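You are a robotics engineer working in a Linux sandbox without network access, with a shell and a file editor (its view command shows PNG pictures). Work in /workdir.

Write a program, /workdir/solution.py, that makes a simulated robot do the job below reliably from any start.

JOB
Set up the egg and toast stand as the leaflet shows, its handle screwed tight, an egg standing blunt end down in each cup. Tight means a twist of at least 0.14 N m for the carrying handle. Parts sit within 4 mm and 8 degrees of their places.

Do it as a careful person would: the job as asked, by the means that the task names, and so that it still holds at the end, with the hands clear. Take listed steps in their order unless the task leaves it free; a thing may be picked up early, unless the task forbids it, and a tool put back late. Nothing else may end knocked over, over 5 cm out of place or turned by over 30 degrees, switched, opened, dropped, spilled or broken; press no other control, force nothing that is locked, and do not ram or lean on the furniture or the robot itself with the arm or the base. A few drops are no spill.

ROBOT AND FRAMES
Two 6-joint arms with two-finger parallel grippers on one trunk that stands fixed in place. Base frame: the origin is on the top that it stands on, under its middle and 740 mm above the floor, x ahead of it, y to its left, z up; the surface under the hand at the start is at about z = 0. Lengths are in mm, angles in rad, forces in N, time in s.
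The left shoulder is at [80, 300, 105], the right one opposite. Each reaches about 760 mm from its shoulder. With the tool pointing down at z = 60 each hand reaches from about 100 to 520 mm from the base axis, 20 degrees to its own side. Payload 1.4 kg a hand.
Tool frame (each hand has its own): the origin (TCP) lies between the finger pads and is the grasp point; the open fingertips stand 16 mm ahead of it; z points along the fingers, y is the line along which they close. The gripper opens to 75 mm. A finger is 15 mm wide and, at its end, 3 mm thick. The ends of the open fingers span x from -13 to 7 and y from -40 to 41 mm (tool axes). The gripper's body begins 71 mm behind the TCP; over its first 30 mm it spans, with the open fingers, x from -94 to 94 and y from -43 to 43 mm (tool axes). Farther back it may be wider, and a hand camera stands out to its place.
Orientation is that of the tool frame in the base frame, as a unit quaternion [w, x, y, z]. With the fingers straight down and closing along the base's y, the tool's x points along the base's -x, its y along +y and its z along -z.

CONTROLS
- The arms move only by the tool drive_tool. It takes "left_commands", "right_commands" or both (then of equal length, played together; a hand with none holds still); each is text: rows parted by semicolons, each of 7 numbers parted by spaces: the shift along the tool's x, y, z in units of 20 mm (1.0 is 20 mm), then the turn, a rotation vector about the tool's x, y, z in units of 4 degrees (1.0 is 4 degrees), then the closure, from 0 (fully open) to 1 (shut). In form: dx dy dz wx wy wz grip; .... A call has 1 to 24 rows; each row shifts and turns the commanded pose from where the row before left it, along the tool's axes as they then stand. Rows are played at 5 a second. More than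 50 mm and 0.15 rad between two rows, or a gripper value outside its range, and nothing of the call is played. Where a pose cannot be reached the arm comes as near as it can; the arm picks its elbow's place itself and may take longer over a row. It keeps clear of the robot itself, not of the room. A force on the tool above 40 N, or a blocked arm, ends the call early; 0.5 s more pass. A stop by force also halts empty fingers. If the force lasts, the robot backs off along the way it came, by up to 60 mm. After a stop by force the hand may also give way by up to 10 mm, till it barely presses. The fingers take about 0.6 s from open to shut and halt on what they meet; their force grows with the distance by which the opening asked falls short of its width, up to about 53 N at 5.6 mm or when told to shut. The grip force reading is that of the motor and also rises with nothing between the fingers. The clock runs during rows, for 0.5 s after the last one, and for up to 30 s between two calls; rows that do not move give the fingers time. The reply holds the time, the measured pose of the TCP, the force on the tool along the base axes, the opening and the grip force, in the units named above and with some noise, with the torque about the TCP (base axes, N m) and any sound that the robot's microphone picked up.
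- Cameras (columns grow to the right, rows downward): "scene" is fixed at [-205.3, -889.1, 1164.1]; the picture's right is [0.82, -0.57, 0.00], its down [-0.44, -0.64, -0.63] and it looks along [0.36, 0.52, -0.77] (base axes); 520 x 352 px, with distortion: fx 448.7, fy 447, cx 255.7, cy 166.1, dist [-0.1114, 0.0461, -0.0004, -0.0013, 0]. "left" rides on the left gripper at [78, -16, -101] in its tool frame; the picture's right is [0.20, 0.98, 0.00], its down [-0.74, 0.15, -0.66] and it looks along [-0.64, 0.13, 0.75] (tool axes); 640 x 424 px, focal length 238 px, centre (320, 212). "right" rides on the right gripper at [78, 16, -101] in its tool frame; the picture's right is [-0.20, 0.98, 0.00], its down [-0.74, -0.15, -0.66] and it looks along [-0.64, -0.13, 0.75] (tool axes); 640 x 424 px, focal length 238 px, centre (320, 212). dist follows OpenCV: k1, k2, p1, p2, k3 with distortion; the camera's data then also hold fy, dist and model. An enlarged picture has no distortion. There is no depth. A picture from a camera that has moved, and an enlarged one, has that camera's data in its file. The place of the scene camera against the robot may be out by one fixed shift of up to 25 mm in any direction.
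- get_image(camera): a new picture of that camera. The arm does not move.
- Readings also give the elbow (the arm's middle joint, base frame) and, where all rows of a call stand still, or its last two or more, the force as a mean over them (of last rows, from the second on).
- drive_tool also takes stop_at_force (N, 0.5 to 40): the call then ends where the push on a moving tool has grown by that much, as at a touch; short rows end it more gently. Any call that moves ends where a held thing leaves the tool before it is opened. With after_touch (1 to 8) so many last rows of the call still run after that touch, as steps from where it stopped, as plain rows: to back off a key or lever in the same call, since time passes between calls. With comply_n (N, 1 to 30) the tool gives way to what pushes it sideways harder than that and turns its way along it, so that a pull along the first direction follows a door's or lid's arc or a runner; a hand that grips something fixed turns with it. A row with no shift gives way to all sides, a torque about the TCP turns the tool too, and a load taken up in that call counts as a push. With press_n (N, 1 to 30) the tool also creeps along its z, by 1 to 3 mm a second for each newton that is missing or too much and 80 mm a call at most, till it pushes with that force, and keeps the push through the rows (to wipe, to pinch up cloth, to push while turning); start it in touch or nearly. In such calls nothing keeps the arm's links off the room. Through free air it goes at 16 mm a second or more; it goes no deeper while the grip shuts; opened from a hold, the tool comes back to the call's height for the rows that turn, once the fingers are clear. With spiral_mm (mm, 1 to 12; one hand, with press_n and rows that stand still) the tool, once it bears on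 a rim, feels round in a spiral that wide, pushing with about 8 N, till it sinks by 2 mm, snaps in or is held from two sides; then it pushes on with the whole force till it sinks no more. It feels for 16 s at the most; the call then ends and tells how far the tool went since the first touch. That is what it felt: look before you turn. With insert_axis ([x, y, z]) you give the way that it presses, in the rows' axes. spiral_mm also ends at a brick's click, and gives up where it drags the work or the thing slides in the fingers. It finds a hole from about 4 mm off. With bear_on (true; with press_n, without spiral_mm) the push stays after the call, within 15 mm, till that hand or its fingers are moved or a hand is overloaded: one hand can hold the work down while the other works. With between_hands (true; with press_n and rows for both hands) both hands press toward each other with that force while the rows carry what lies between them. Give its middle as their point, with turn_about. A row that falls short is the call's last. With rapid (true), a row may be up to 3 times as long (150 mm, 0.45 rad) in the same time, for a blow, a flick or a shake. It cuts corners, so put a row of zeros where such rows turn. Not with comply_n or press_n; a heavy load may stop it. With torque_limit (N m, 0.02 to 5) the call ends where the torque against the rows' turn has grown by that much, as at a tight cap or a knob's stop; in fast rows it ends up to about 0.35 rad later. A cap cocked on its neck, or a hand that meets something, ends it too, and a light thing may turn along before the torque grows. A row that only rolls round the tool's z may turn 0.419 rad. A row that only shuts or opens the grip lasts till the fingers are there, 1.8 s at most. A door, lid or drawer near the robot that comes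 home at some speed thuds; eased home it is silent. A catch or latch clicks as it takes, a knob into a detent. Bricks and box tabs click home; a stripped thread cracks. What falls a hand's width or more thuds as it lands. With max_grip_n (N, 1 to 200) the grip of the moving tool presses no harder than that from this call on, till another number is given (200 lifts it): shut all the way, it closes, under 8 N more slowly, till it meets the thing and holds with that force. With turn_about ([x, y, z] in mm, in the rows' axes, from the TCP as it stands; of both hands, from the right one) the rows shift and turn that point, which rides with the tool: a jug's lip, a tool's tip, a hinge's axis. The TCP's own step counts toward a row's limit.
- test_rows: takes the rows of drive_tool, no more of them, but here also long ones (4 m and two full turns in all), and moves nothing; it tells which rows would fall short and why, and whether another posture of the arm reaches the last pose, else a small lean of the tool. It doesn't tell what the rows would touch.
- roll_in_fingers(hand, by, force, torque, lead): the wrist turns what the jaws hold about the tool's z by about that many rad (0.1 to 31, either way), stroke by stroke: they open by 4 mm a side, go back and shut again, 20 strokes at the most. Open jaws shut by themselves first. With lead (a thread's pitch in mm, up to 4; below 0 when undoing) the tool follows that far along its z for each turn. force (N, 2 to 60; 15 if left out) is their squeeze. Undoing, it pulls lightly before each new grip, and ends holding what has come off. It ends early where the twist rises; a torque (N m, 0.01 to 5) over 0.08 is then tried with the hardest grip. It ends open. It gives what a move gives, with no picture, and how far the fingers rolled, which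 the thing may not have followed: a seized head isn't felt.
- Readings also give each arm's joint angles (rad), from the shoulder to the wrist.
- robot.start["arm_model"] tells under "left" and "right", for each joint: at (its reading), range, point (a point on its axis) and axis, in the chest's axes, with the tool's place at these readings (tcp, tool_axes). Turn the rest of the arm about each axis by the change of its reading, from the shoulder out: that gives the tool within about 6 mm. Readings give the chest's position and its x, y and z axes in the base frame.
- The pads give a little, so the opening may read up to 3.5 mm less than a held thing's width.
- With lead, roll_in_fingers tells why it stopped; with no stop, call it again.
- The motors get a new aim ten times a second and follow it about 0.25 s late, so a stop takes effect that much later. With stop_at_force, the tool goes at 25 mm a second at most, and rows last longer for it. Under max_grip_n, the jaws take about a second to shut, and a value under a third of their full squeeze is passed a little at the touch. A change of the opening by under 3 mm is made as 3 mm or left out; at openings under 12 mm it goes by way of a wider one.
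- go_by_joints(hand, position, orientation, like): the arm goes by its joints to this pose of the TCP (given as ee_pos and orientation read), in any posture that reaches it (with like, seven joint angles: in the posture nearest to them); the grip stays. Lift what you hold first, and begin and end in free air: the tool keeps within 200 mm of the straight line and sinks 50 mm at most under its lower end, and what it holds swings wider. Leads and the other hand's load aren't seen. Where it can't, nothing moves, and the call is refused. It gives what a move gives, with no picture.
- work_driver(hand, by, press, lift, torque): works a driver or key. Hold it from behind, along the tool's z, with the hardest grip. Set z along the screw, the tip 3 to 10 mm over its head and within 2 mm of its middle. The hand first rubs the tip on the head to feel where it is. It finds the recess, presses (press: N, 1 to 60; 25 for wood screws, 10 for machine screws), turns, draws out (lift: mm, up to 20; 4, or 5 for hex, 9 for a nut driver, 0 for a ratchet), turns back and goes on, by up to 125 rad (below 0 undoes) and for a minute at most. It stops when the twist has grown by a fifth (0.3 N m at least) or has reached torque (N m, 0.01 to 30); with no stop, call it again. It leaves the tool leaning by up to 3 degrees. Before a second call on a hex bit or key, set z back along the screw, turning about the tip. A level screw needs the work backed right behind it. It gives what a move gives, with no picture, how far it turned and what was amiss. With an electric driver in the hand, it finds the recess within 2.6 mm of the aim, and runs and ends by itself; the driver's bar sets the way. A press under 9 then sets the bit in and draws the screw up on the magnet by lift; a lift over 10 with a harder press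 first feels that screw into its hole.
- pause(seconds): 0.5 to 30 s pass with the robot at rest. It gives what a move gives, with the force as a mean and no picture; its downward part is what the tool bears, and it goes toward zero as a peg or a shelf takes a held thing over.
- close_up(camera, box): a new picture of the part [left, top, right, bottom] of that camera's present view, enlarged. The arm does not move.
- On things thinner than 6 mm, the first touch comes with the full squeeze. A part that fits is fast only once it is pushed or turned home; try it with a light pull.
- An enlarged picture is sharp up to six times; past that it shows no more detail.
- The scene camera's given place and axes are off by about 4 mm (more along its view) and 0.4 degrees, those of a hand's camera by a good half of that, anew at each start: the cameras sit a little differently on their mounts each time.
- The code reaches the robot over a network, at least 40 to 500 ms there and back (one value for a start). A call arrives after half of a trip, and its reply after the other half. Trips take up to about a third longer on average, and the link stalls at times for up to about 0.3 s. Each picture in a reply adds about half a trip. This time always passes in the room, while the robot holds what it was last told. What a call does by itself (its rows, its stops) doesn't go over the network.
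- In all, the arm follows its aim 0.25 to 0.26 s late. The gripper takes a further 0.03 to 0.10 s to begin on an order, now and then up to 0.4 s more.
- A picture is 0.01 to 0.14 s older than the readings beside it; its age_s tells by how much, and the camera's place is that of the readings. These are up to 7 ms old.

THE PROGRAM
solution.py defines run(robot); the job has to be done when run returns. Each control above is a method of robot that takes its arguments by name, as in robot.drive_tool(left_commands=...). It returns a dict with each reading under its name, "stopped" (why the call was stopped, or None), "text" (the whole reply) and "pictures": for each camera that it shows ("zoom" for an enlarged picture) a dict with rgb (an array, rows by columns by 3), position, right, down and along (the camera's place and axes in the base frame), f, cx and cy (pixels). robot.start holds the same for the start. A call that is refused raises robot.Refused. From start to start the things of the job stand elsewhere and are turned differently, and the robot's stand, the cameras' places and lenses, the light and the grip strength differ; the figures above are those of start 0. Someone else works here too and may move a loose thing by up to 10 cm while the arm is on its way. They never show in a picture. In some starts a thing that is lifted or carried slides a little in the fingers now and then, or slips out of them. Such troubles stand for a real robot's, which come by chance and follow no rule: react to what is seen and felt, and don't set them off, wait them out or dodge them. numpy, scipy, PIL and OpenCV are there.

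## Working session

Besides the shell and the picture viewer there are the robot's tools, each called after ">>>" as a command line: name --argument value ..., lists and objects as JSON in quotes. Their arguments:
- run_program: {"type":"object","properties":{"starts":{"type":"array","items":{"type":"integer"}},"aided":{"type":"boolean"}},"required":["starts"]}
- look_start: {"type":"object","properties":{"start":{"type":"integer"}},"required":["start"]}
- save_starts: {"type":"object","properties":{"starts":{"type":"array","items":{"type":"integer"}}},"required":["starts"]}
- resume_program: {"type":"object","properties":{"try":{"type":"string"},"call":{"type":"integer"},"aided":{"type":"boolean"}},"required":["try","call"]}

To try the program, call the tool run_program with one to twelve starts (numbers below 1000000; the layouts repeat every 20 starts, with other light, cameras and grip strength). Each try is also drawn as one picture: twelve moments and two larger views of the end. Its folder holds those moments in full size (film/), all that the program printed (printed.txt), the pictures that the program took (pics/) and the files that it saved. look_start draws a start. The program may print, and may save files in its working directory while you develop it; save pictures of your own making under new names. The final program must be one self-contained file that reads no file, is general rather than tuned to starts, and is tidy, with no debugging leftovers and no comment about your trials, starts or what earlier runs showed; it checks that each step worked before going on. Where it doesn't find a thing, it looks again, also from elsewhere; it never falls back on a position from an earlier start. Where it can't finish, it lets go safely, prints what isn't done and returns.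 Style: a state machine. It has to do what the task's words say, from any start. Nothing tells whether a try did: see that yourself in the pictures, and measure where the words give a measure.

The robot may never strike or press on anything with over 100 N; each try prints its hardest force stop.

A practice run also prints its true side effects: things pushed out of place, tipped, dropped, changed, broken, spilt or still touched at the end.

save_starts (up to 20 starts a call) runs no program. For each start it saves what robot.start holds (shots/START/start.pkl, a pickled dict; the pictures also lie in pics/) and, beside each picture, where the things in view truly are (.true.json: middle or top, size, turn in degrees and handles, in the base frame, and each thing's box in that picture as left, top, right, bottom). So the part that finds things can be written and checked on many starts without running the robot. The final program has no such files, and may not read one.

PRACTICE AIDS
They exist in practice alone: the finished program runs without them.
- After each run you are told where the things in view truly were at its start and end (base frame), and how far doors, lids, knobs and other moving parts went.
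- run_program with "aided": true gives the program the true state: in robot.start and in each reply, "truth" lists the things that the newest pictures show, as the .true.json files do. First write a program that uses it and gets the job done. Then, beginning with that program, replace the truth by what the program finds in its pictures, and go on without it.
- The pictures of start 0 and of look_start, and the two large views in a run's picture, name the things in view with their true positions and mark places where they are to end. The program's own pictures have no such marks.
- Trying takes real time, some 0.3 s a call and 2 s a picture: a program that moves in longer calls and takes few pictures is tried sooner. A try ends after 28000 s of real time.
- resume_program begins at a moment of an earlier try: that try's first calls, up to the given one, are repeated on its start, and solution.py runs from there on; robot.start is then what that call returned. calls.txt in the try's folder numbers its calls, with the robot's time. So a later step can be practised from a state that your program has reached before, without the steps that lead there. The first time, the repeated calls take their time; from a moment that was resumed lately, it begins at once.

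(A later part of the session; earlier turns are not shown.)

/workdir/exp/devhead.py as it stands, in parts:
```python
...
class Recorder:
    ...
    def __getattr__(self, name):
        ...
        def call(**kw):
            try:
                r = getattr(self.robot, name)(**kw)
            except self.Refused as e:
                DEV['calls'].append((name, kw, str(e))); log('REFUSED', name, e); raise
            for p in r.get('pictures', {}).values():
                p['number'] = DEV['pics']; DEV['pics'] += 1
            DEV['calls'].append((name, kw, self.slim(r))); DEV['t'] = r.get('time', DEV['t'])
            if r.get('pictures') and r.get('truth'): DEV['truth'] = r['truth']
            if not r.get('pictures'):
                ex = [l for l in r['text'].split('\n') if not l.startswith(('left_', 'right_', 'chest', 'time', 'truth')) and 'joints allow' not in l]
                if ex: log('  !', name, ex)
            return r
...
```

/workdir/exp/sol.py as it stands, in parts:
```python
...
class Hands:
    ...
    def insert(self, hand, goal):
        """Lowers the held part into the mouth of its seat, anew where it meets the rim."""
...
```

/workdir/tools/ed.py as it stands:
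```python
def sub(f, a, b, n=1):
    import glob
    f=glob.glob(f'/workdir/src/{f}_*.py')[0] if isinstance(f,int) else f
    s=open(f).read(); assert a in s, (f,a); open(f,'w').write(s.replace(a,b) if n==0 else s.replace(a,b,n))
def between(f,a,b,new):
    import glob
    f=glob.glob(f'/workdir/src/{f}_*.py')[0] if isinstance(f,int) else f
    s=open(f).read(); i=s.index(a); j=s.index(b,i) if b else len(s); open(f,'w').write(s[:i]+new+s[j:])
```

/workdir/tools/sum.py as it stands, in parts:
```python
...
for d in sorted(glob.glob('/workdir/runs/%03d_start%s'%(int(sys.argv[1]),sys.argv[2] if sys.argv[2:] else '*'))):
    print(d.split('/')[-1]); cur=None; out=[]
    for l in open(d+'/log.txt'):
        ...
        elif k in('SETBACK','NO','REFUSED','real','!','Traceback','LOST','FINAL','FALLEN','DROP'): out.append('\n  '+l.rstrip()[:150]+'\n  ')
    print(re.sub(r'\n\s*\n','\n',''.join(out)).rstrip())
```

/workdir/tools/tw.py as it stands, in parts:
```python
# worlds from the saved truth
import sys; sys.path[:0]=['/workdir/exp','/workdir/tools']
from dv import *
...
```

```bash
cd /workdir && python3 tools/sum.py 19 | cut -c1-700; grep -n "PLAN hoop" runs/019_start33/log.txt | head -8 | cut -c1-170
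```

```text
019_start33
 | 21 handle R10 .hTssssssss (0.42,0.48) 0.1,-0.5,0° | 129 hoop R20* W...hT | 165 hoop R8 
  168 303s SETBACK the hoop or a part near it is not where it was
   | 179 hoop R8 
  181 339s SETBACK the hoop or a part near it is not where it was
   | 192 hoop R8 
  194 374s SETBACK the hoop or a part near it is not where it was
   | 197 hoop Rw32* W.....h.....h.....h.....h...h..h.h.h
  277 480s SETBACK the hoop does not go in
  W.....h.....h.....h.....h.....h
  323 556s SETBACK the right arm does not reach
   | 332 hoop Rw36* W...h..h.....h.....h.....h....h..h....h
  422 699s SETBACK the hoop does not go in
  429 712s SETBACK the hoop cannot be seated as it is held
   | 437 hoop Rw48* W.....h.....h.....h.....h.....h.....h.....h
  520 850s   ! drive_tool ['stops so far: 1, the hardest at 43 N', 'stopped in row 5 (right hand): the force on the tool passed its limit at 43 N (the r
  521 851s   ! go_by_joints ['stops so far: 1, the hardest at 43 N']
  521 851s SETBACK the right arm was stopped: stopped in row 5 (right hand): the force on the tool passed its limit at 43 N (the readings are from after
  522 855s   ! drive_tool ['stops so far: 1, the hardest at 43 N']
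  523 858s   ! drive_tool ['stops so far: 1, the hardest at 43 N']
  524 861s   ! drive_tool ['stops so far: 1, the hardest at 43 N']
  525 863s   ! drive_tool ['stops so far: 1, the hardest at 43 N']
  528 863s SETBACK the hoop cannot be seated as it is held
  529 868s   ! drive_tool ['stops so far: 1, the hardest at 43 N']
  530 870s   ! drive_tool ['stops so far: 1, the hardest at 43 N']
  533 877s   ! drive_tool ['stops so far: 1, the hardest at 43 N']
  534 878s   ! drive_tool ['stops so far: 1, the hardest at 43 N']
  535 879s   ! drive_tool ['stops so far: 1, the hardest at 43 N']
  536 881s   ! drive_tool ['stops so far: 1, the hardest at 43 N']
  537 886s   ! drive_tool ['stops so far: 1, the hardest at 43 N']
  539 889s   ! drive_tool ['stops so far: 1, the hardest at 43 N']
  541 893s   ! drive_tool ['stops so far: 1, the hardest at 43 N']
  542 897s   ! drive_tool ['stops so far: 1, the hardest at 43 N']
  543 897s FALLEN hoop [139.2 -567.8 6.9] 93.02 -75.59 [0.69 0.70 0.86] #284
  544 916s   ! drive_tool ['stops so far: 1, the hardest at 43 N']
  546 919s   ! drive_tool ['stops so far: 1, the hardest at 43 N']
  548 923s   ! drive_tool ['stops so far: 1, the hardest at 43 N']
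  550 944s   ! drive_tool ['stops so far: 1, the hardest at 43 N']
  552 948s   ! drive_tool ['stops so far: 1, the hardest at 43 N']
  554 952s   ! drive_tool ['stops so far: 1, the hardest at 43 N']
  555 955s   ! drive_tool ['stops so far: 1, the hardest at 43 N']
  557 974s   ! drive_tool ['stops so far: 1, the hardest at 43 N']
  558 977s   ! drive_tool ['stops so far: 1, the hardest at 43 N']
  560 980s   ! drive_tool ['stops so far: 1, the hardest at 43 N']
  562 985s   ! drive_tool ['stops so far: 1, the hardest at 43 N']
  563 989s   ! drive_tool ['stops so far: 1, the hardest at 43 N']
  565 1010s   ! drive_tool ['stops so far: 1, the hardest at 43 N']
  567 1013s   ! drive_tool ['stops so far: 1, the hardest at 43 N']
  569 1019s   ! drive_tool ['stops so far: 1, the hardest at 43 N']
  571 1036s   ! drive_tool ['stops so far: 1, the hardest at 43 N']
  573 1042s   ! drive_tool ['stops so far: 1, the hardest at 43 N']
  574 1047s   ! drive_tool ['stops so far: 1, the hardest at 43 N']
  576 1052s   ! drive_tool ['stops so far: 1, the hardest at 43 N']
  577 1052s FALLEN hoop [508.3 -291.0 48.5] 31.52 -165.34 [0.12 0.70 0.85] #445
  578 1066s   ! drive_tool ['stops so far: 1, the hardest at 43 N']
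  580 1070s   ! drive_tool ['stops so far: 1, the hardest at 43 N']
  582 1074s   ! drive_tool ['stops so far: 1, the hardest at 43 N']
  584 1089s   ! drive_tool ['stops so far: 1, the hardest at 43 N']
  585 1093s   ! drive_tool ['stops so far: 1, the hardest at 43 N']
  587 1098s   ! drive_tool ['stops so far: 1, the hardest at 43 N']
  588 1103s   ! drive_tool ['stops so far: 1, the hardest at 43 N']
  590 1106s   ! drive_tool ['stops so far: 1, the hardest at 43 N']
  591 1106s FALLEN hoop [362.3 -49.3 36.1] 22.08 41.55 [0.00 0.84 0.48] #489
   | 591 hoop Rw120* 
  592 1122s   ! drive_tool ['stops so far: 1, the hardest at 43 N']
  594 1125s   ! drive_tool ['stops so far: 1, the hardest at 43 N']
  596 1126s   ! drive_tool ['stops so far: 1, the hardest at 43 N']
  597 1127s   ! drive_tool ['stops so far: 1, the hardest at 43 N']
  598 1128s   ! drive_tool ['stops so far: 1, the hardest at 43 N']
  599 1130s   ! drive_tool ['stops so far: 1, the hardest at 43 N']
  600 1131s   ! drive_tool ['stops so far: 1, the hardest at 43 N']
  601 1133s   ! drive_tool ['stops so far: 1, the hardest at 43 N']
  603 1138s   ! drive_tool ['stops so far: 1, the hardest at 43 N']
  604 1143s   ! drive_tool ['stops so far: 1, the hardest at 43 N']
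  607 1145s   ! drive_tool ['stops so far: 1, the hardest at 43 N']
  608 1146s   ! drive_tool ['stops so far: 1, the hardest at 43 N']
  609 1147s   ! drive_tool ['stops so far: 1, the hardest at 43 N']
  610 1148s   ! drive_tool ['stops so far: 1, the hardest at 43 N']
  611 1150s   ! drive_tool ['stops so far: 1, the hardest at 43 N']
   | 613 hoop Lw42* 
  614 1159s   ! drive_tool ['stops so far: 1, the hardest at 43 N']
  615 1164s   ! drive_tool ['stops so far: 1, the hardest at 43 N']
  617 1167s   ! drive_tool ['stops so far: 1, the hardest at 43 N']
  619 1168s   ! drive_tool ['stops so far: 1, the hardest at 43 N']
  620 1169s   ! drive_tool ['stops so far: 1, the hardest at 43 N']
  621 1171s   ! drive_tool ['stops so far: 1, the hardest at 43 N']
  622 1173s   ! drive_tool ['stops so far: 1, the hardest at 43 N']
  624 1179s   ! drive_tool ['stops so far: 1, the hardest at 43 N']
  625 1183s   ! drive_tool ['stops so far: 1, the hardest at 43 N']
  628 1190s   ! drive_tool ['stops so far: 1, the hardest at 43 N']
  629 1193s   ! drive_tool ['stops so far: 1, the hardest at 43 N']
  W
  633 1197s   ! drive_tool ['stops so far: 1, the hardest at 43 N']
  .
  634 1198s   ! drive_tool ['stops so far: 1, the hardest at 43 N']
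  635 1200s   ! drive_tool ['stops so far: 1, the hardest at 43 N']
  .
  636 1201s   ! drive_tool ['stops so far: 1, the hardest at 43 N']
  637 1202s   ! drive_tool ['stops so far: 1, the hardest at 43 N']
  .h
  641 1205s   ! drive_tool ['stops so far: 1, the hardest at 43 N']
  642 1206s   ! drive_tool ['stops so far: 1, the hardest at 43 N']
  .
  643 1207s   ! drive_tool ['stops so far: 1, the hardest at 43 N']
  644 1208s   ! drive_tool ['stops so far: 1, the hardest at 43 N']
  .h
  648 1212s   ! drive_tool ['stops so far: 1, the hardest at 43 N']
  T
  649 1213s   ! drive_tool ['stops so far: 1, the hardest at 43 N']
  650 1214s   ! drive_tool ['stops so far: 1, the hardest at 43 N']
  654 1217s   ! drive_tool ['stops so far: 1, the hardest at 43 N']
  655 1219s   ! drive_tool ['stops so far: 1, the hardest at 43 N']
   | 658 hoop Rw44 
  659 1226s   ! drive_tool ['stops so far: 1, the hardest at 43 N']
  660 1229s   ! drive_tool ['stops so far: 1, the hardest at 43 N']
  661 1233s   ! drive_tool ['stops so far: 1, the hardest at 43 N']
  662 1233s SETBACK the hoop or a part near it is not where it was
  663 1234s   ! drive_tool ['stops so far: 1, the hardest at 43 N']
  664 1236s   ! drive_tool ['stops so far: 1, the hardest at 43 N']
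  665 1239s   ! drive_tool ['stops so far: 1, the hardest at 43 N']
  667 1243s   ! drive_tool ['stops so far: 1, the hardest at 43 N']
  668 1246s   ! drive_tool ['stops so far: 1, the hardest at 43 N']
  670 1253s   ! drive_tool ['stops so far: 1, the hardest at 43 N']
  671 1258s   ! drive_tool ['stops so far: 1, the hardest at 43 N']
  673 1263s   ! drive_tool ['stops so far: 1, the hardest at 43 N']
  674 1263s FALLEN hoop [294.9 -216.8 59.9] 11.95 41.96 [0.77 0.69 0.78] #547
   | 674 hoop R0* 
  675 1279s   ! drive_tool ['stops so far: 1, the hardest at 43 N']
  677 1282s   ! drive_tool ['stops so far: 1, the hardest at 43 N']
  679 1284s   ! drive_tool ['stops so far: 1, the hardest at 43 N']
  680 1285s   ! drive_tool ['stops so far: 1, the hardest at 43 N']
  681 1286s   ! drive_tool ['stops so far: 1, the hardest at 43 N']
  681 1286s SETBACK the hoop is not in the fingers as it should be
  682 1290s   ! drive_tool ['stops so far: 1, the hardest at 43 N']
  682 1290s LOST hoop [526.0 -299.1 11.6]
  683 1292s   ! drive_tool ['stops so far: 1, the hardest at 43 N']
  684 1296s   ! drive_tool ['stops so far: 1, the hardest at 43 N']
   | 685 hoop R36* 
  686 1301s   ! drive_tool ['stops so far: 1, the hardest at 43 N']
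  688 1304s   ! drive_tool ['stops so far: 1, the hardest at 43 N']
  690 1306s   ! drive_tool ['stops so far: 1, the hardest at 43 N']
  691 1307s   ! drive_tool ['stops so far: 1, the hardest at 43 N']
  692 1309s   ! drive_tool ['stops so far: 1, the hardest at 43 N']
  692 1309s SETBACK the hoop is not in the fingers as it should be
  693 1312s   ! drive_tool ['stops so far: 1, the hardest at 43 N']
  693 1312s LOST hoop [351.6 -57.9 -2.8]
  694 1314s   ! drive_tool ['stops so far: 1, the hardest at 43 N']
  695 1317s   ! drive_tool ['stops so far: 1, the hardest at 43 N']
   | 696 hoop R0* 
  697 1325s   ! drive_tool ['stops so far: 1, the hardest at 43 N']
  698 1325s SETBACK the hoop or a part near it is not where it was
  699 1328s   ! drive_tool ['stops so far: 1, the hardest at 43 N']
  700 1332s   ! drive_tool ['stops so far: 1, the hardest at 43 N']
   | 701 hoop Rw48 
  702 1337s   ! drive_tool ['stops so far: 1, the hardest at 43 N']
  704 1340s   ! drive_tool ['stops so far: 1, the hardest at 43 N']
  706 1342s   ! drive_tool ['stops so far: 1, the hardest at 43 N']
  707 1344s   ! drive_tool ['stops so far: 1, the hardest at 43 N']
  709 1350s   ! drive_tool ['stops so far: 1, the hardest at 43 N']
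  711 1358s   ! drive_tool ['stops so far: 1, the hardest at 43 N']
  W
  714 1363s   ! drive_tool ['stops so far: 1, the hardest at 43 N']
  .
  715 1366s   ! drive_tool ['stops so far: 1, the hardest at 43 N']
  .
  716 1369s   ! drive_tool ['stops so far: 1, the hardest at 43 N']
  .
  717 1372s   ! drive_tool ['stops so far: 1, the hardest at 43 N']
  .
  718 1375s   ! drive_tool ['stops so far: 1, the hardest at 43 N']
  .h
  721 1379s   ! drive_tool ['stops so far: 2, the hardest at 43 N', 'stopped in row 12 (right hand): the force on the tool passed its limit at 43 N (the
  722 1380s   ! go_by_joints ['stops so far: 2, the hardest at 43 N']
  722 1380s SETBACK the right arm was stopped: stopped in row 12 (right hand): the force on the tool passed its limit at 43 N (the readings are from aft
  723 1386s   ! drive_tool ['stops so far: 2, the hardest at 43 N']
  724 1389s   ! drive_tool ['stops so far: 2, the hardest at 43 N']
  725 1391s   ! drive_tool ['stops so far: 2, the hardest at 43 N']
  728 1391s SETBACK the hoop cannot be seated as it is held
  729 1394s   ! drive_tool ['stops so far: 2, the hardest at 43 N']
  730 1397s   ! drive_tool ['stops so far: 2, the hardest at 43 N']
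  731 1399s   ! drive_tool ['stops so far: 2, the hardest at 43 N']
  734 1406s   ! drive_tool ['stops so far: 2, the hardest at 43 N']
  735 1408s   ! drive_tool ['stops so far: 2, the hardest at 43 N']
  736 1409s   ! drive_tool ['stops so far: 2, the hardest at 43 N']
  737 1412s   ! drive_tool ['stops so far: 2, the hardest at 43 N']
  738 1416s   ! drive_tool ['stops so far: 2, the hardest at 43 N']
  740 1419s   ! drive_tool ['stops so far: 2, the hardest at 43 N']
  742 1423s   ! drive_tool ['stops so far: 2, the hardest at 43 N']
  743 1427s   ! drive_tool ['stops so far: 2, the hardest at 43 N']
  744 1427s FALLEN hoop [153.4 -561.5 6.7] 88.40 -78.69 [0.70 0.76 0.74] #613
  745 1443s   ! drive_tool ['stops so far: 2, the hardest at 43 N']
  747 1446s   ! drive_tool ['stops so far: 2, the hardest at 43 N']
  749 1450s   ! drive_tool ['stops so far: 2, the hardest at 43 N']
  751 1469s   ! drive_tool ['stops so far: 2, the hardest at 43 N']
  753 1472s   ! drive_tool ['stops so far: 2, the hardest at 43 N']
  755 1476s   ! drive_tool ['stops so far: 2, the hardest at 43 N']
  756 1480s   ! drive_tool ['stops so far: 2, the hardest at 43 N']
  758 1494s   ! drive_tool ['stops so far: 2, the hardest at 43 N']
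  759 1497s   ! drive_tool ['stops so far: 2, the hardest at 43 N']
  761 1500s   ! drive_tool ['stops so far: 2, the hardest at 43 N']
  763 1505s   ! drive_tool ['stops so far: 2, the hardest at 43 N']
  764 1509s   ! drive_tool ['stops so far: 2, the hardest at 43 N']
  766 1524s   ! drive_tool ['stops so far: 2, the hardest at 43 N']
  768 1528s   ! drive_tool ['stops so far: 2, the hardest at 43 N']
  770 1532s   ! drive_tool ['stops so far: 2, the hardest at 43 N']
  771 1535s   ! drive_tool ['stops so far: 2, the hardest at 43 N']
  772 1535s FALLEN hoop [489.6 -493.6 44.2] 28.79 -176.30 [0.35 0.00 0.84] #745
  773 1551s   ! drive_tool ['stops so far: 2, the hardest at 43 N']
  775 1556s   ! drive_tool ['stops so far: 2, the hardest at 43 N']
  776 1561s   ! drive_tool ['stops so far: 2, the hardest at 43 N']
  778 1566s   ! drive_tool ['stops so far: 2, the hardest at 43 N']
  779 1566s FALLEN hoop [509.1 -331.3 45.9] 32.52 156.86 [0.00 0.79 0.76] #783
  780 1581s   ! drive_tool ['stops so far: 2, the hardest at 43 N']
  782 1585s   ! drive_tool ['stops so far: 2, the hardest at 43 N']
  784 1590s   ! drive_tool ['stops so far: 2, the hardest at 43 N']
  786 1606s   ! drive_tool ['stops so far: 2, the hardest at 43 N']
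  787 1610s   ! drive_tool ['stops so far: 2, the hardest at 43 N']
  789 1616s   ! drive_tool ['stops so far: 2, the hardest at 43 N']
  790 1620s   ! drive_tool ['stops so far: 2, the hardest at 43 N']
  792 1623s   ! drive_tool ['stops so far: 2, the hardest at 43 N']
  794 1637s   ! drive_tool ['stops so far: 2, the hardest at 43 N']
  795 1640s   ! drive_tool ['stops so far: 2, the hardest at 43 N']
  797 1643s   ! drive_tool ['stops so far: 2, the hardest at 43 N']
  799 1647s   ! drive_tool ['stops so far: 2, the hardest at 43 N']
  800 1651s   ! drive_tool ['stops so far: 2, the hardest at 43 N']
   | 801 hoop Rw120* 
  802 1670s   ! drive_tool ['stops so far: 2, the hardest at 43 N']
  804 1673s   ! drive_tool ['stops so far: 2, the hardest at 43 N']
  806 1674s   ! drive_tool ['stops so far: 2, the hardest at 43 N']
  807 1676s   ! drive_tool ['stops so far: 2, the hardest at 43 N']
  807 1676s SETBACK the hoop is not in the fingers as it should be
  808 1679s   ! drive_tool ['stops so far: 2, the hardest at 43 N']
  809 1682s   ! drive_tool ['stops so far: 2, the hardest at 43 N']
  813 1687s   ! drive_tool ['stops so far: 2, the hardest at 43 N']
  814 1691s   ! drive_tool ['stops so far: 2, the hardest at 43 N']
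  814 1691s SETBACK the hoop is not in the fingers as it should be
  815 1694s   ! drive_tool ['stops so far: 2, the hardest at 43 N']
  815 1694s LOST hoop [146.0 -159.5 18.8]
  816 1697s   ! drive_tool ['stops so far: 2, the hardest at 43 N']
< truncated lines 240-339 >
...6s   ! drive_tool ['stops so far: 2, the hardest at 43 N']
  .h
  929 1858s   ! drive_tool ['stops so far: 2, the hardest at 43 N']
  930 1859s   ! drive_tool ['stops so far: 2, the hardest at 43 N']
  .h
  932 1861s   ! drive_tool ['stops so far: 2, the hardest at 43 N']
  T
  933 1863s   ! drive_tool ['stops so far: 2, the hardest at 43 N']
  934 1864s   ! drive_tool ['stops so far: 2, the hardest at 43 N']
  936 1866s   ! drive_tool ['stops so far: 2, the hardest at 43 N']
  937 1867s   ! drive_tool ['stops so far: 2, the hardest at 43 N']
    0.3,0.1,2° | 938 cup R8 
  939 1873s   ! drive_tool ['stops so far: 2, the hardest at 43 N']
  941 1875s   ! drive_tool ['stops so far: 2, the hardest at 43 N']
  943 1877s   ! drive_tool ['stops so far: 2, the hardest at 43 N']
  944 1878s   ! drive_tool ['stops so far: 2, the hardest at 43 N']
  945 1880s   ! drive_tool ['stops so far: 2, the hardest at 43 N']
  947 1885s   ! drive_tool ['stops so far: 2, the hardest at 43 N']
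  949 1888s   ! drive_tool ['stops so far: 2, the hardest at 43 N']
  .
  950 1889s   ! drive_tool ['stops so far: 2, the hardest at 43 N']
  951 1890s   ! drive_tool ['stops so far: 2, the hardest at 43 N']
  .
  952 1891s   ! drive_tool ['stops so far: 2, the hardest at 43 N']
  953 1892s   ! drive_tool ['stops so far: 2, the hardest at 43 N']
  .
  954 1893s   ! drive_tool ['stops so far: 2, the hardest at 43 N']
  955 1895s   ! drive_tool ['stops so far: 2, the hardest at 43 N']
  .h
  957 1896s   ! drive_tool ['stops so far: 2, the hardest at 43 N']
  958 1898s   ! drive_tool ['stops so far: 2, the hardest at 43 N']
  .h
  960 1900s   ! drive_tool ['stops so far: 2, the hardest at 43 N']
  T
  961 1901s   ! drive_tool ['stops so far: 2, the hardest at 43 N']
  962 1902s   ! drive_tool ['stops so far: 2, the hardest at 43 N']
  964 1904s   ! drive_tool ['stops so far: 2, the hardest at 43 N']
  965 1906s   ! drive_tool ['stops so far: 2, the hardest at 43 N']
    0.6,-0.9,1° | 967 egg R0 
  968 1911s   ! drive_tool ['stops so far: 2, the hardest at 43 N']
  970 1914s   ! drive_tool ['stops so far: 2, the hardest at 43 N']
  972 1916s   ! drive_tool ['stops so far: 2, the hardest at 43 N']
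  973 1918s   ! drive_tool ['stops so far: 2, the hardest at 43 N']
  975 1922s   ! drive_tool ['stops so far: 2, the hardest at 43 N']
  977 1924s   ! drive_tool ['stops so far: 2, the hardest at 43 N']
  .
  978 1925s   ! drive_tool ['stops so far: 2, the hardest at 43 N']
  979 1927s   ! drive_tool ['stops so far: 2, the hardest at 43 N']
  .
  980 1928s   ! drive_tool ['stops so far: 2, the hardest at 43 N']
  981 1929s   ! drive_tool ['stops so far: 2, the hardest at 43 N']
  .h
  983 1932s   ! drive_tool ['stops so far: 2, the hardest at 43 N']
  T
  984 1933s   ! drive_tool ['stops so far: 2, the hardest at 43 N']
  985 1934s   ! drive_tool ['stops so far: 2, the hardest at 43 N']
  987 1936s   ! drive_tool ['stops so far: 2, the hardest at 43 N']
  988 1938s   ! drive_tool ['stops so far: 2, the hardest at 43 N']
    0.8,-0.9,2° | 989 egg R0 
  990 1942s   ! drive_tool ['stops so far: 2, the hardest at 43 N']
  992 1945s   ! drive_tool ['stops so far: 2, the hardest at 43 N']
  994 1947s   ! drive_tool ['stops so far: 2, the hardest at 43 N']
  995 1949s   ! drive_tool ['stops so far: 2, the hardest at 43 N']
  997 1952s   ! drive_tool ['stops so far: 2, the hardest at 43 N']
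  999 1954s   ! drive_tool ['stops so far: 2, the hardest at 43 N']
  .h
  1001 1956s   ! drive_tool ['stops so far: 2, the hardest at 43 N']
  1002 1957s   ! drive_tool ['stops so far: 2, the hardest at 43 N']
  .h
  1005 1960s   ! drive_tool ['stops so far: 2, the hardest at 43 N']
  T
  1006 1961s   ! drive_tool ['stops so far: 2, the hardest at 43 N']
  1007 1962s   ! drive_tool ['stops so far: 2, the hardest at 43 N']
  1009 1964s   ! drive_tool ['stops so far: 2, the hardest at 43 N']
  1010 1966s   ! drive_tool ['stops so far: 2, the hardest at 43 N']
    1.1,0.2,3° | 1012 egg R0 
  1013 1971s   ! drive_tool ['stops so far: 2, the hardest at 43 N']
  1015 1974s   ! drive_tool ['stops so far: 2, the hardest at 43 N']
  1017 1975s   ! drive_tool ['stops so far: 2, the hardest at 43 N']
  1018 1977s   ! drive_tool ['stops so far: 2, the hardest at 43 N']
  1019 1979s   ! drive_tool ['stops so far: 2, the hardest at 43 N']
  1021 1983s   ! drive_tool ['stops so far: 2, the hardest at 43 N']
  1023 1986s   ! drive_tool ['stops so far: 2, the hardest at 43 N']
  .
  1024 1987s   ! drive_tool ['stops so far: 2, the hardest at 43 N']
  1025 1988s   ! drive_tool ['stops so far: 2, the hardest at 43 N']
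  .
  1026 1989s   ! drive_tool ['stops so far: 2, the hardest at 43 N']
  1027 1990s   ! drive_tool ['stops so far: 2, the hardest at 43 N']
  .h
  1029 1993s   ! drive_tool ['stops so far: 2, the hardest at 43 N']
  T
  1030 1994s   ! drive_tool ['stops so far: 2, the hardest at 43 N']
  1031 1995s   ! drive_tool ['stops so far: 2, the hardest at 43 N']
  1033 1997s   ! drive_tool ['stops so far: 2, the hardest at 43 N']
  1034 1999s   ! drive_tool ['stops so far: 2, the hardest at 43 N']
    0.2,0.3,2° | 1035 egg R0 
  1036 2004s   ! drive_tool ['stops so far: 2, the hardest at 43 N']
  1037 2008s   ! drive_tool ['stops so far: 2, the hardest at 43 N']
  1039 2010s   ! drive_tool ['stops so far: 2, the hardest at 43 N']
  1041 2012s   ! drive_tool ['stops so far: 2, the hardest at 43 N']
  1042 2014s   ! drive_tool ['stops so far: 2, the hardest at 43 N']
  1043 2015s   ! drive_tool ['stops so far: 2, the hardest at 43 N']
  1045 2021s   ! drive_tool ['stops so far: 2, the hardest at 43 N']
  1047 2024s   ! drive_tool ['stops so far: 2, the hardest at 43 N']
  .
  1048 2025s   ! drive_tool ['stops so far: 2, the hardest at 43 N']
  1049 2026s   ! drive_tool ['stops so far: 2, the hardest at 43 N']
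  .h
  1051 2028s   ! drive_tool ['stops so far: 2, the hardest at 43 N']
  T
  1052 2030s   ! drive_tool ['stops so far: 2, the hardest at 43 N']
  1053 2031s   ! drive_tool ['stops so far: 2, the hardest at 43 N']
  1055 2033s   ! drive_tool ['stops so far: 2, the hardest at 43 N']
  1056 2035s   ! drive_tool ['stops so far: 2, the hardest at 43 N']
    0.3,1.0,2° | 1058 spoon R10 
  1059 2041s   ! drive_tool ['stops so far: 2, the hardest at 43 N']
  1061 2044s   ! drive_tool ['stops so far: 2, the hardest at 43 N']
  1063 2045s   ! drive_tool ['stops so far: 2, the hardest at 43 N']
  1064 2046s   ! drive_tool ['stops so far: 2, the hardest at 43 N']
  1065 2048s   ! drive_tool ['stops so far: 2, the hardest at 43 N']
  1066 2050s   ! drive_tool ['stops so far: 2, the hardest at 43 N']
  1068 2055s   ! drive_tool ['stops so far: 2, the hardest at 43 N']
  1071 2058s   ! drive_tool ['stops so far: 2, the hardest at 43 N']
  .
  1072 2059s   ! drive_tool ['stops so far: 2, the hardest at 43 N']
  1073 2060s   ! drive_tool ['stops so far: 2, the hardest at 43 N']
  .
  1074 2062s   ! drive_tool ['stops so far: 2, the hardest at 43 N']
  1075 2063s   ! drive_tool ['stops so far: 2, the hardest at 43 N']
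  .h
  1078 2065s   ! drive_tool ['stops so far: 2, the hardest at 43 N']
  1079 2066s   ! drive_tool ['stops so far: 2, the hardest at 43 N']
  .h
  1082 2069s   ! drive_tool ['stops so far: 2, the hardest at 43 N']
  T
  1083 2070s   ! drive_tool ['stops so far: 2, the hardest at 43 N']
  1084 2072s   ! drive_tool ['stops so far: 2, the hardest at 43 N']
  1087 2074s   ! drive_tool ['stops so far: 2, the hardest at 43 N']
  1088 2076s   ! drive_tool ['stops so far: 2, the hardest at 43 N']
    1.1,2.0,2° | 1090 spoon R15 
  1091 2082s   ! drive_tool ['stops so far: 2, the hardest at 43 N']
  1093 2084s   ! drive_tool ['stops so far: 2, the hardest at 43 N']
  1095 2086s   ! drive_tool ['stops so far: 2, the hardest at 43 N']
  1096 2087s   ! drive_tool ['stops so far: 2, the hardest at 43 N']
  1097 2089s   ! drive_tool ['stops so far: 2, the hardest at 43 N']
  1099 2096s   ! drive_tool ['stops so far: 2, the hardest at 43 N']
  1101 2098s   ! drive_tool ['stops so far: 2, the hardest at 43 N']
  .
  1102 2099s   ! drive_tool ['stops so far: 2, the hardest at 43 N']
  1103 2101s   ! drive_tool ['stops so far: 2, the hardest at 43 N']
  .
  1104 2102s   ! drive_tool ['stops so far: 2, the hardest at 43 N']
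  1105 2103s   ! drive_tool ['stops so far: 2, the hardest at 43 N']
  .h
  1107 2104s   ! drive_tool ['stops so far: 2, the hardest at 43 N']
  1108 2106s   ! drive_tool ['stops so far: 2, the hardest at 43 N']
  .h
  1110 2108s   ! drive_tool ['stops so far: 2, the hardest at 43 N']
  T
  1111 2110s   ! drive_tool ['stops so far: 2, the hardest at 43 N']
  1112 2110s   ! drive_tool ['stops so far: 2, the hardest at 43 N']
  1114 2112s   ! drive_tool ['stops so far: 2, the hardest at 43 N']
  1115 2114s   ! drive_tool ['stops so far: 2, the hardest at 43 N']
    2.2,1.1,3° | 1117 spoon R15 
  1118 2120s   ! drive_tool ['stops so far: 2, the hardest at 43 N']
  1120 2123s   ! drive_tool ['stops so far: 2, the hardest at 43 N']
  1122 2125s   ! drive_tool ['stops so far: 2, the hardest at 43 N']
  1123 2126s   ! drive_tool ['stops so far: 2, the hardest at 43 N']
  1124 2126s   ! drive_tool ['stops so far: 2, the hardest at 43 N']
  1125 2128s   ! drive_tool ['stops so far: 2, the hardest at 43 N']
  1126 2130s   ! drive_tool ['stops so far: 2, the hardest at 43 N']
  1128 2136s   ! drive_tool ['stops so far: 2, the hardest at 43 N']
  1131 2139s   ! drive_tool ['stops so far: 2, the hardest at 43 N']
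  .
  1132 2140s   ! drive_tool ['stops so far: 2, the hardest at 43 N']
  1133 2142s   ! drive_tool ['stops so far: 2, the hardest at 43 N']
  .h
  1136 2144s   ! drive_tool ['stops so far: 2, the hardest at 43 N']
  T
  1137 2146s   ! drive_tool ['stops so far: 2, the hardest at 43 N']
  1138 2153s   ! drive_tool ['stops so far: 2, the hardest at 43 N']
  W
  1142 2156s   ! drive_tool ['stops so far: 2, the hardest at 43 N']
  .
  1143 2157s   ! drive_tool ['stops so far: 2, the hardest at 43 N']
  1144 2159s   ! drive_tool ['stops so far: 2, the hardest at 43 N']
  .h
  1148 2162s   ! drive_tool ['stops so far: 2, the hardest at 43 N']
  T
  1149 2164s   ! drive_tool ['stops so far: 2, the hardest at 43 N']
  1150 2164s   ! drive_tool ['stops so far: 2, the hardest at 43 N']
  1154 2167s   ! drive_tool ['stops so far: 2, the hardest at 43 N']
  1155 2170s   ! drive_tool ['stops so far: 2, the hardest at 43 N']
    1.1,0.9,1° | 1158 spoon R25 
  1159 2176s   ! drive_tool ['stops so far: 2, the hardest at 43 N']
  1160 2181s   ! drive_tool ['stops so far: 2, the hardest at 43 N']
  1162 2184s   ! drive_tool ['stops so far: 2, the hardest at 43 N']
  1164 2185s   ! drive_tool ['stops so far: 2, the hardest at 43 N']
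  1165 2186s   ! drive_tool ['stops so far: 2, the hardest at 43 N']
  1166 2187s   ! drive_tool ['stops so far: 2, the hardest at 43 N']
  1167 2189s   ! drive_tool ['stops so far: 2, the hardest at 43 N']
  1168 2191s   ! drive_tool ['stops so far: 2, the hardest at 43 N']
  1170 2195s   ! drive_tool ['stops so far: 2, the hardest at 43 N']
  1171 2198s   ! drive_tool ['stops so far: 2, the hardest at 43 N']
  1174 2202s   ! drive_tool ['stops so far: 2, the hardest at 43 N']
  .
  1175 2203s   ! drive_tool ['stops so far: 2, the hardest at 43 N']
  .
  1176 2205s   ! drive_tool ['stops so far: 2, the hardest at 43 N']
  .
  1177 2206s   ! drive_tool ['stops so far: 2, the hardest at 43 N']
  1178 2207s   ! drive_tool ['stops so far: 2, the hardest at 43 N']
  .h
  1181 2210s   ! drive_tool ['stops so far: 2, the hardest at 43 N']
  T
  1182 2212s   ! drive_tool ['stops so far: 2, the hardest at 43 N']
  1183 2213s   ! drive_tool ['stops so far: 2, the hardest at 43 N']
  1184 2214s   ! drive_tool ['stops so far: 2, the hardest at 43 N']
  1185 2215s   ! drive_tool ['stops so far: 2, the hardest at 43 N']
  1188 2218s   ! drive_tool ['stops so far: 2, the hardest at 43 N']
  1189 2220s   ! drive_tool ['stops so far: 2, the hardest at 43 N']
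    0.9,2.6,1°
  1192 2223s   ! drive_tool ['stops so far: 2, the hardest at 43 N']
  1193 2227s   ! drive_tool ['stops so far: 2, the hardest at 43 N']
  1195 2232s   ! drive_tool ['stops so far: 2, the hardest at 43 N']
  1196 2234s   ! drive_tool ['stops so far: 2, the hardest at 43 N']
  1198 2235s   ! drive_tool ['stops so far: 2, the hardest at 43 N']
  1199 2239s   ! drive_tool ['stops so far: 2, the hardest at 43 N']
  1200 2243s   ! drive_tool ['stops so far: 2, the hardest at 43 N']
  1202 2247s   ! drive_tool ['stops so far: 2, the hardest at 43 N']
  1203 2250s   ! drive_tool ['stops so far: 2, the hardest at 43 N']
   (0.42,0.48) 0.3,-0.3,0°  0.6,0.0,1°  2.0,-0.3,4°  0.7,0.5,0°  0.4,0.4,1°  0.2,1.3,2°  0.8,-0.2,1°  2.5,0.2,6°  0.4,0.2,2°  0.8,1.1,2°  1.1,1.1,2°  1.0,0.8,2°  1.6,0.5,2°  1.2,1.4,2°
  1204 2250s FINAL x----xxxxxxxxxxxxx
  1204 2250s real 3090 s, cpu 398 s
019_start41
 | 16 handle R10 ...h.hTssssssss (0.55,0.45) 0.1,-0.0,0° | 133 hoop R12* W....hT | 166 hoop R8 W..hT  0.8,-0.8,0° | 204 hoop R16* W..hT | 236 hoop R8 
  239 392s SETBACK the hoop or a part near it is not where it was
   | 248 hoop R8 
  250 419s SETBACK the hoop or a part near it is not where it was
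   | 259 hoop R8 W..hT  0.8,-0.7,5° | 290 hoop R20 W..hT  1.0,-0.6,5° | 324 hoop R32 W..h.h....h....hT  1.0,-0.9,0° | 382 salt R0 
  386 613s SETBACK the salt pot or a part near it is not where it was
   | 390 salt R10 ..hT  1.3,1.9,0°
  420 667s FALLEN cup [305.1 -652.5 27.9] 2.16 -165.67 [0.82 0.97 0.95] #297
   | 420 cup R8 .hT  0.7,-0.7,2° | 443 cup R8 ..hT  0.6,-0.4,1° | 467 cup R8 ....hT  1.1,-0.7,2° | 495 cup R8 .....h....hT  0.4,-0.8,2° | 534 egg R0 ..hT  0.8,-0.2,1° | 556 egg R0 ...hT  0.7,0.3,2° | 580 egg R0 ...hT  1.1,0.0,2° | 606 egg R0 ..h.hT  1.4,0.0,4° | 632 spoon R10 .hTW.....hT..hT.hT  1.1,2.8,2° | 686 spoon R15 .h..hT  0.9,2.6,2° | 716 spoon R15 ..h...hT  1.3,2.2,2° | 749 spoon R10 ..hT  1.4,1.3,2° (0.55,0.45) 0.1,-0.2,0°  1.1,-0.3,5°  0.8,-0.6,0°  1.5,-0.8,6°  0.6,-0.4,0°  0.6,0.5,1°  1.2,-0.4,2°  0.3,-0.6,2°  0.5,0.6,1°  0.4,0.5,2°  0.9,-0.4,3°  1.9,-1.2,4°  0.9,-1.7,4°  1.1,0.2,1°  1.4,0.3,2°  1.7,0.6,2°  2.2,0.9,2°  2.0,0.9,2°
  785 1174s FINAL xxxxxxxxxxxxxxxxxx
  785 1174s real 1702 s, cpu 134 s
109:129 244s PLAN hoop right 4.20 20 [-2.7 0.0 90.0] to base [-48.0 0.0] 0 True 4.14
149:165 293s PLAN hoop right 4.20 8 [28.8 0.0 71.9] to base [25.0 0.0] 0 False 5.08
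168:179 334s PLAN hoop right 4.20 8 [28.8 0.0 71.9] to base [25.0 0.0] 0 False 5.06
187:192 369s PLAN hoop right 4.20 8 [28.8 0.0 71.9] to base [25.0 0.0] 0 False 5.08
197:197 381s PLAN hoop right 64.20 32 [-0.0 -2.1 48.4] to base [-48.0 0.0] 0 True 4.50
336:332 583s PLAN hoop right 64.20 36 [-0.0 -2.4 48.2] to base [-48.0 0.0] 0 True 4.82
428:437 730s PLAN hoop right 64.20 48 [-0.0 -3.0 47.7] to base [-48.0 0.0] 0 True 5.37
796:591 1106s PLAN hoop right 64.20 120 [0.0 15.9 46.9] to table [147.7 -160.5] 90 True 6.88
```

```bash
cd /workdir && python3 - <<'E'
import sys; sys.path.insert(0,'/workdir/tools')
from ed import *
sub('/workdir/exp/devhead.py',"'time', 'truth'))","'time', 'truth', 'stops so far'))")
sub('/workdir/tools/sum.py',"    print(re.sub(r'\\n\\s*\\n','\\n',''.join(out)).rstrip())","    t=re.sub(r'\\n\\s*\\n','\\n',''.join(out)).rstrip(); print(t if len(t)<2200 else t[:1900]+' ...'+t[-200:])")
sub('/workdir/tools/sum.py',"        k=p[2]\n","        k=p[2]\n        if k=='==': state=p[3]\n        if k=='!' and 'stopped' not in l and 'stops so far' in l: continue\n        if k=='SEATED' and state=='inspect':\n            v=list(map(float,p[-5:])); fin.append(((v[0]**2+v[1]**2)**.5,v[2],v[3],v[4])); continue\n        if k=='FINAL' and fin: l=l.rstrip()+' worst %.1f %.1f %.0f %.0f'%tuple(map(max,zip(*fin))); fin=[]\n")
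sub('/workdir/tools/sum.py',"cur=None;","fin=[];")
E
sed -i '/stops so far: [0-9]*, the hardest at 43 N.\]$/d' runs/019_start33/log.txt; sed -n 138,200p runs/019_start33/log.txt | grep -v "== \|candidate" | cut -c1-175 | head -c 6000
```

```text
158 288s sight base right [-0.31 -0.03 0.05] [0.36 -0.18 0.39] 0.99 200 #81
159 288s sight base left [-0.04 -0.07 -0.00] [0.02 0.48 -0.16] 1.00 163 #82
160 288s sight base scene [-0.05 0.08 0.10] [-0.05 -0.04 -0.05] 0.94 216 #83
160 288s refit hoop right [0.20 -0.41 -0.14] [-5.4 -2.9 0.0] [0.88 1.00 0.90] [34, 56, 41] sd [0.24 0.09 0.11] #84
160 288s rests [0.38 -0.49 -0.92] [-8.3 -5.9 3.4]
163 293s sight base left [-0.07 -0.07 -0.03] [0.05 0.15 -0.15] 1.00 191 #85
164 293s sight base right [0.52 -0.39 0.07] [0.47 0.11 -2.36] 1.00 223 #86
165 293s sight base scene [-0.07 0.08 0.07] [-0.07 -0.07 -0.05] 0.94 245 #87
165 293s refit hoop base [-0.17 0.37 -0.06] [8.4 3.5 -3.8] [0.96 0.86 0.94] [72, 56, 51] sd [0.18 0.08 0.07] #88
165 293s PLAN hoop right 4.20 8 [28.8 0.0 71.9] to base [25.0 0.0] 0 False 5.08
168 303s sight base right [-1.05 -0.88 -0.01] [-2.8 3.5 0.9] 0.99 307 #89
168 303s refit hoop base [0.02 -1.29 -0.01] [-20.0 -0.0 4.9] [0.53] [38] sd [1.39 0.91 0.63] #90
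168 303s SETBACK the hoop or a part near it is not where it was
171 310s sight base scene [-0.01 -0.00 0.01] [0.01 0.01 0.01] 0.87 370 #91
171 310s sight rack scene [0.14 -0.25 0.06] [0.10 -0.04 0.53] 1.00 117 #92
171 310s sight tray scene [0.08 -0.26 -0.00] [0.04 0.03 -0.11] 1.00 111 #93
174 318s sight base right [-0.93 0.59 -0.66] [-4.0 2.3 5.9] 0.92 279 #94
174 318s sight rack right [-1.00 -0.32 0.20] [0.8 -1.1 5.5] 1.00 64 #95
177 329s sight base right [-1.08 -0.80 -0.23] [0.2 6.0 -3.5] 0.96 397 #96
177 329s sight tray right [-0.04 -0.29 0.75] [-2.16 -1.37 -1.36] 1.00 57 #97
179 334s sight base scene [-0.02 -0.02 0.02] [0.01 -0.01 0.02] 0.97 380 #98
179 334s sight tray scene [-0.32 -0.20 0.05] [0.05 0.17 -0.50] 0.99 81 #99
179 334s refit hoop base [0.29 0.21 -1.03] [2.9 2.5 3.9] [0.64 0.86 0.84] [44, 44, 64] sd [0.52 0.40 0.25] #100
179 334s PLAN hoop right 4.20 8 [28.8 0.0 71.9] to base [25.0 0.0] 0 False 5.06
181 339s sight base right [-0.24 0.39 -0.28] [-0.77 2.00 2.81] 1.00 313 #101
181 339s refit hoop base [0.72 -0.39 0.02] [-6.4 0.2 6.4] [0.50] [36] sd [1.09 0.81 0.63] #102
181 339s SETBACK the hoop or a part near it is not where it was
184 346s sight base scene [-0.01 -0.00 0.00] [0.01 0.01 0.01] 0.85 370 #103
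184 346s sight rack scene [0.18 -0.19 0.08] [0.12 -0.04 0.06] 1.00 117 #104
184 346s sight tray scene [0.06 -0.18 -0.00] [0.04 0.03 -0.15] 0.99 110 #105
187 354s sight base right [-0.71 0.50 -0.31] [-4.0 2.1 5.6] 0.91 279 #106
187 354s sight rack right [-0.75 -0.21 0.29] [0.9 -0.7 3.6] 0.97 63 #107
190 364s sight base right [-0.17 -0.53 -0.13] [0.4 4.8 -4.5] 0.95 396 #108
190 364s sight tray right [0.01 -0.23 0.76] [-2.22 -1.16 -0.17] 0.98 56 #109
192 369s sight base scene [-0.02 -0.02 0.01] [0.02 -0.03 0.02] 0.98 381 #110
192 369s sight tray scene [-0.24 -0.10 0.03] [0.02 0.04 -0.31] 1.00 77 #111
192 369s refit hoop base [0.03 -0.29 -1.85] [-1.8 4.0 -1.1] [0.70 0.91 0.86] [44, 46, 64] sd [0.52 0.42 0.27] #112
192 369s PLAN hoop right 4.20 8 [28.8 0.0 71.9] to base [25.0 0.0] 0 False 5.08
194 374s sight base right [-0.12 0.25 -0.08] [-0.72 1.58 2.36] 0.99 313 #113
194 374s refit hoop base [0.93 -0.20 0.04] [-3.0 0.2 5.7] [0.53] [36] sd [1.03 0.84 0.63] #114
194 374s SETBACK the hoop or a part near it is not where it was
197 381s sight base scene [-0.01 -0.00 0.00] [0.01 0.00 0.01] 0.87 370 #115
197 381s sight rack scene [0.19 -0.14 0.08] [0.12 -0.03 0.11] 0.99 117 #116
197 381s sight tray scene [0.04 -0.13 -0.01] [0.05 0.04 -0.03] 0.99 111 #117
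197 381s PLAN hoop right 64.20 32 [-0.0 -2.1 48.4] to base [-48.0 0.0] 0 True 4.50
199 388s sight rack right [-0.1 2.4 3.6] [6.9 -2.8 0.2] 1.00 84 #118
199 388s refit hoop rack [1.04 1.64 -1.37] [-1.92 1.05 1.18] [0.72] [98] sd [0.23 0.72 0.27] #119
```

```bash
cd /workdir && cat tools/fits.py | head -30; python3 tools/fits.py 19:33 3 480 90 90f 102
```

```text
# tools/fits.py run[:start] cols width id id ... ; id = fit number, or pN = picture N, or cN = picture of call N
from rp import *
d=rdir(sys.argv[1]); F=pickle.load(open(d+'/fits.pkl','rb')); P=pics(d); ims=[]; L=[]
for a in sys.argv[4:]:
    if a[0]=='c':
        r=pickle.load(open(d+'/calls.pkl','rb'))[1][int(a[1:])-1][2]; ims.append(cv2.imread(P[list(r['pictures'].values())[0]['number']])); L.append(a); continue
    if a[0]=='p': ims.append(cv2.imread(P[int(a[1:])])); L.append(a); continue
    full=a[-1]=='f'; line,views=F[int(a.rstrip('f'))]
    for n,uv,uv0 in views:
        im=cv2.imread(pfile(d,n,P)); lo=np.zeros(2,int)
        if len(uv) and not full:
            lo=np.maximum(uv.min(0)-40,0).astype(int); hi=(uv.max(0)+40).astype(int); im=im[lo[1]:hi[1],lo[0]:hi[0]]
        w=int(sys.argv[3]); s=min(w/im.shape[1],w*424/640/im.shape[0]); im=cv2.resize(im,None,fx=s,fy=s,interpolation=cv2.INTER_CUBIC)
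        for U,col,r in ((uv0[::2],(0,0,255),10),(uv,(0,255,0),16)):
            for u in U: cv2.circle(im,tuple(np.round(((u-lo+0.5)*s-0.5)*16).astype(int)),r,col,-1,cv2.LINE_AA,4)
        ims.append(im); L.append(f'#{a} p{n}')
if os.path.exists('/workdir/v/a.png'): os.remove('/workdir/v/a.png')
mont(ims,'/workdir/v/a.png',int(sys.argv[2]),int(sys.argv[3]),L)
```

View /workdir/v/a.png

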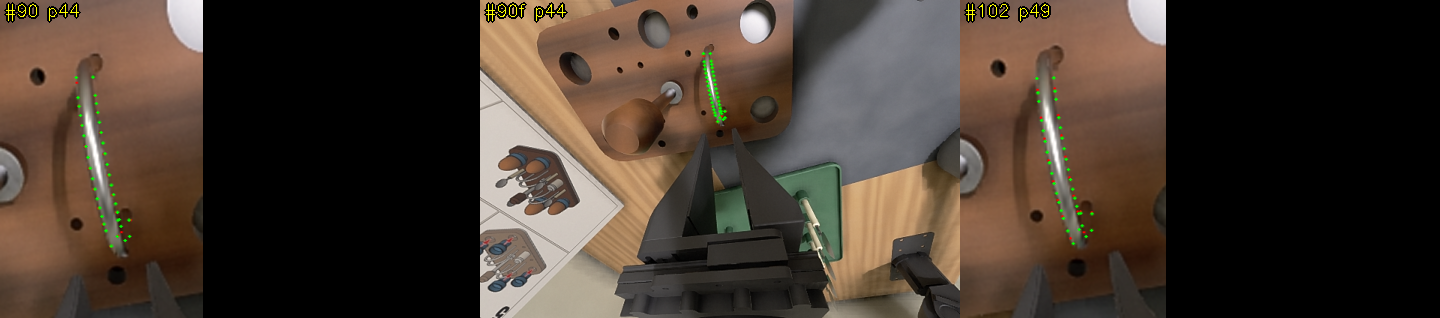

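```bash
cd /workdir && sed -n 201,290p runs/019_start33/log.txt | grep -v "== \|candidate\|sight" | cut -c1-175 | head -c 5000
```

```text
201 391s refit hoop rack [0.06 0.60 0.90] [5.4 -2.2 4.2] [0.92] [103] sd [0.19 0.61 0.09] #120
203 394s gripped hoop 63.60 [-0.16 -1.32 -0.26]
205 396s refit hoop right [-0.42 -0.47 0.04] [22.0 -7.1 -10.6] [0.94] [98] sd [0.10 0.17 0.08] #121
207 402s refit hoop right [0.23 -0.08 0.15] [4.2 -3.5 3.1] [0.78] [97] sd [0.09 0.34 0.07] #123
208 409s watch [-0.71 0.28 1.65 0.57 0.76 -0.66]
210 409s refit hoop right [0.40 -0.75 0.02] [-10.1 -11.1 2.4] [0.75 0.83] [100, 53] sd [0.07 0.06 0.05] #126
211 413s   lined [-0.2 -3.6 20.0] [-9.5 1.4 2.7]
213 415s   lined [0.6 -3.0 20.5] [-11.8 -1.3 2.9]
215 417s   lined [0.7 -2.9 19.7] [-9.4 -0.8 2.2]
217 419s   lined [0.6 -2.7 19.1] [-9.9 -0.9 2.1]
219 422s   lined [0.9 -3.0 19.1] [-9.7 -2.8 1.4]
221 422s refit hoop right [-0.18 -0.45 0.01] [-11.1 5.1 -0.4] [0.87 0.92] [86, 37] sd [0.09 0.09 0.04] #129
221 422s hover [1.0 -3.9 19.1] [-19.6 1.0 5.1]
223 425s   lined [1.5 -3.0 19.4] [-10.6 -2.1 1.3]
225 427s   lined [1.2 -2.8 19.3] [-7.9 -5.4 -0.4]
227 430s   lined [1.2 -2.7 19.0] [-10.7 -1.3 -1.9]
229 432s   lined [1.3 -2.6 18.7] [-8.4 -3.5 -0.6]
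231 434s   lined [0.8 -2.9 18.3] [-11.1 -2.5 1.8]
233 434s refit hoop right [-0.34 -0.58 -0.08] [-13.2 8.8 0.1] [0.94 0.95] [86, 37] sd [0.06 0.07 0.04] #132
233 434s hover [0.8 -4.0 18.3] [-22.2 3.8 8.6]
235 438s   lined [0.6 -3.2 19.3] [-8.6 2.6 0.6]
237 440s   lined [0.4 -3.0 18.7] [-8.2 3.7 -2.7]
239 442s   lined [1.6 -2.6 19.8] [-1.7 -3.5 2.8]
241 444s   lined [1.1 -2.4 18.9] [-3.7 -2.1 -3.1]
243 447s   lined [0.1 -2.6 18.9] [-3.9 -1.2 0.9]
245 447s refit hoop right [-0.07 -0.58 -0.02] [-13.5 2.0 0.9] [0.94 0.97] [88, 36] sd [0.07 0.08 0.04] #135
245 447s hover [0.9 -3.7 18.7] [-18.7 -2.0 3.8]
247 450s   lined [1.2 -3.0 18.9] [-13.7 -0.8 1.1]
249 452s   lined [1.2 -1.6 19.3] [-5.2 -1.4 -0.3]
251 455s   lined [1.1 -1.1 19.7] [-5.2 -1.3 -1.0]
253 457s   lined [0.5 -0.9 19.1] [-3.2 -2.0 2.4]
255 459s   lined [0.2 -0.5 19.1] [0.7 -1.8 3.7]
257 459s refit hoop right [0.13 -2.25 0.03] [-39.4 -2.2 -0.1] [0.90 0.67] [93, 39] sd [0.07 0.13 0.05] #138
257 459s hover [1.0 -3.1 19.0] [-38.1 -5.9 5.8]
259 463s   lined [1.1 -1.4 19.0] [-2.4 -4.5 1.5]
261 465s   lined [1.2 0.3 19.7] [6.4 -3.7 -3.5]
263 467s   lined [0.3 0.4 20.6] [7.4 2.3 -1.9]
265 467s refit hoop right [0.6 -3.0 0.1] [-67.2 -14.0 0.7] [0.79 0.89] [107, 54] sd [0.06 0.07 0.05] #141
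265 467s hover [0.9 -3.3 20.6] [-58.5 -15.7 5.8]
267 471s   lined [1.3 -1.1 20.0] [-2.9 -4.6 -3.9]
269 473s   lined [0.7 -0.2 20.3] [1.19 -2.46 -1.88]
271 473s refit hoop right [-0.11 -2.87 0.41] [-85.2 7.7 3.6] [0.75 0.70] [110, 50] sd [0.07 0.09 0.08] #144
271 473s hover [0.6 -3.5 20.8] [-83.2 1.1 8.7]
273 477s   lined [0.6 -0.1 19.8] [-0.6 -3.1 -0.3]
274 477s refit hoop right [-0.18 -1.47 -0.38] [-20.3 1.9 -0.6] [0.87] [97] sd [0.08 0.30 0.10] #146
274 477s hover [0.4 -1.9 19.3] [-19.2 -3.6 6.2]
276 480s   lined [0.2 0.1 20.0] [9.5 2.4 0.9]
277 480s refit hoop right [0.01 -1.65 -0.08] [-26.7 -0.5 -0.5] [0.91] [95] sd [0.09 0.32 0.11] #148
277 480s hover [0.4 -2.1 19.9] [-16.9 -0.1 6.2]
277 480s SETBACK the hoop does not go in
283 489s refit hoop right [-0.05 -0.17 0.05] [-6.9 1.2 -1.6] [0.80] [106] sd [0.08 0.28 0.10] #153
285 492s refit hoop right [-0.0 -4.7 0.4] [-108.0 -1.3 -16.1] [0.84] [109] sd [0.09 0.42 0.16] #155
286 500s watch [-0.79 0.48 1.14 1.15 0.71 1.73]
288 500s refit hoop right [-0.28 -1.89 0.62] [-39.7 8.7 23.1] [0.86 0.88] [111, 56] sd [0.06 0.06 0.05] #158
289 504s   lined [-4.9 9.7 33.2] [51.7 34.6 -16.3]
290 506s   lined [-4.4 8.9 31.0] [50.2 25.4 -12.1]
291 508s   lined [-3.9 8.5 29.8] [46.4 21.4 -13.9]
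292 510s   lined [-4.0 8.4 29.4] [46.1 23.2 -13.0]
293 512s   lined [-3.9 8.6 29.3] [49.4 21.2 -16.7]
295 512s refit hoop right [-0.1 -6.6 -0.4] [-114.9 1.6 -12.3] [0.80 0.65] [112, 60] sd [0.08 0.06 0.08] #161
295 512s hover [-5.0 2.9 32.3] [-57.9 29.4 -26.5]
```

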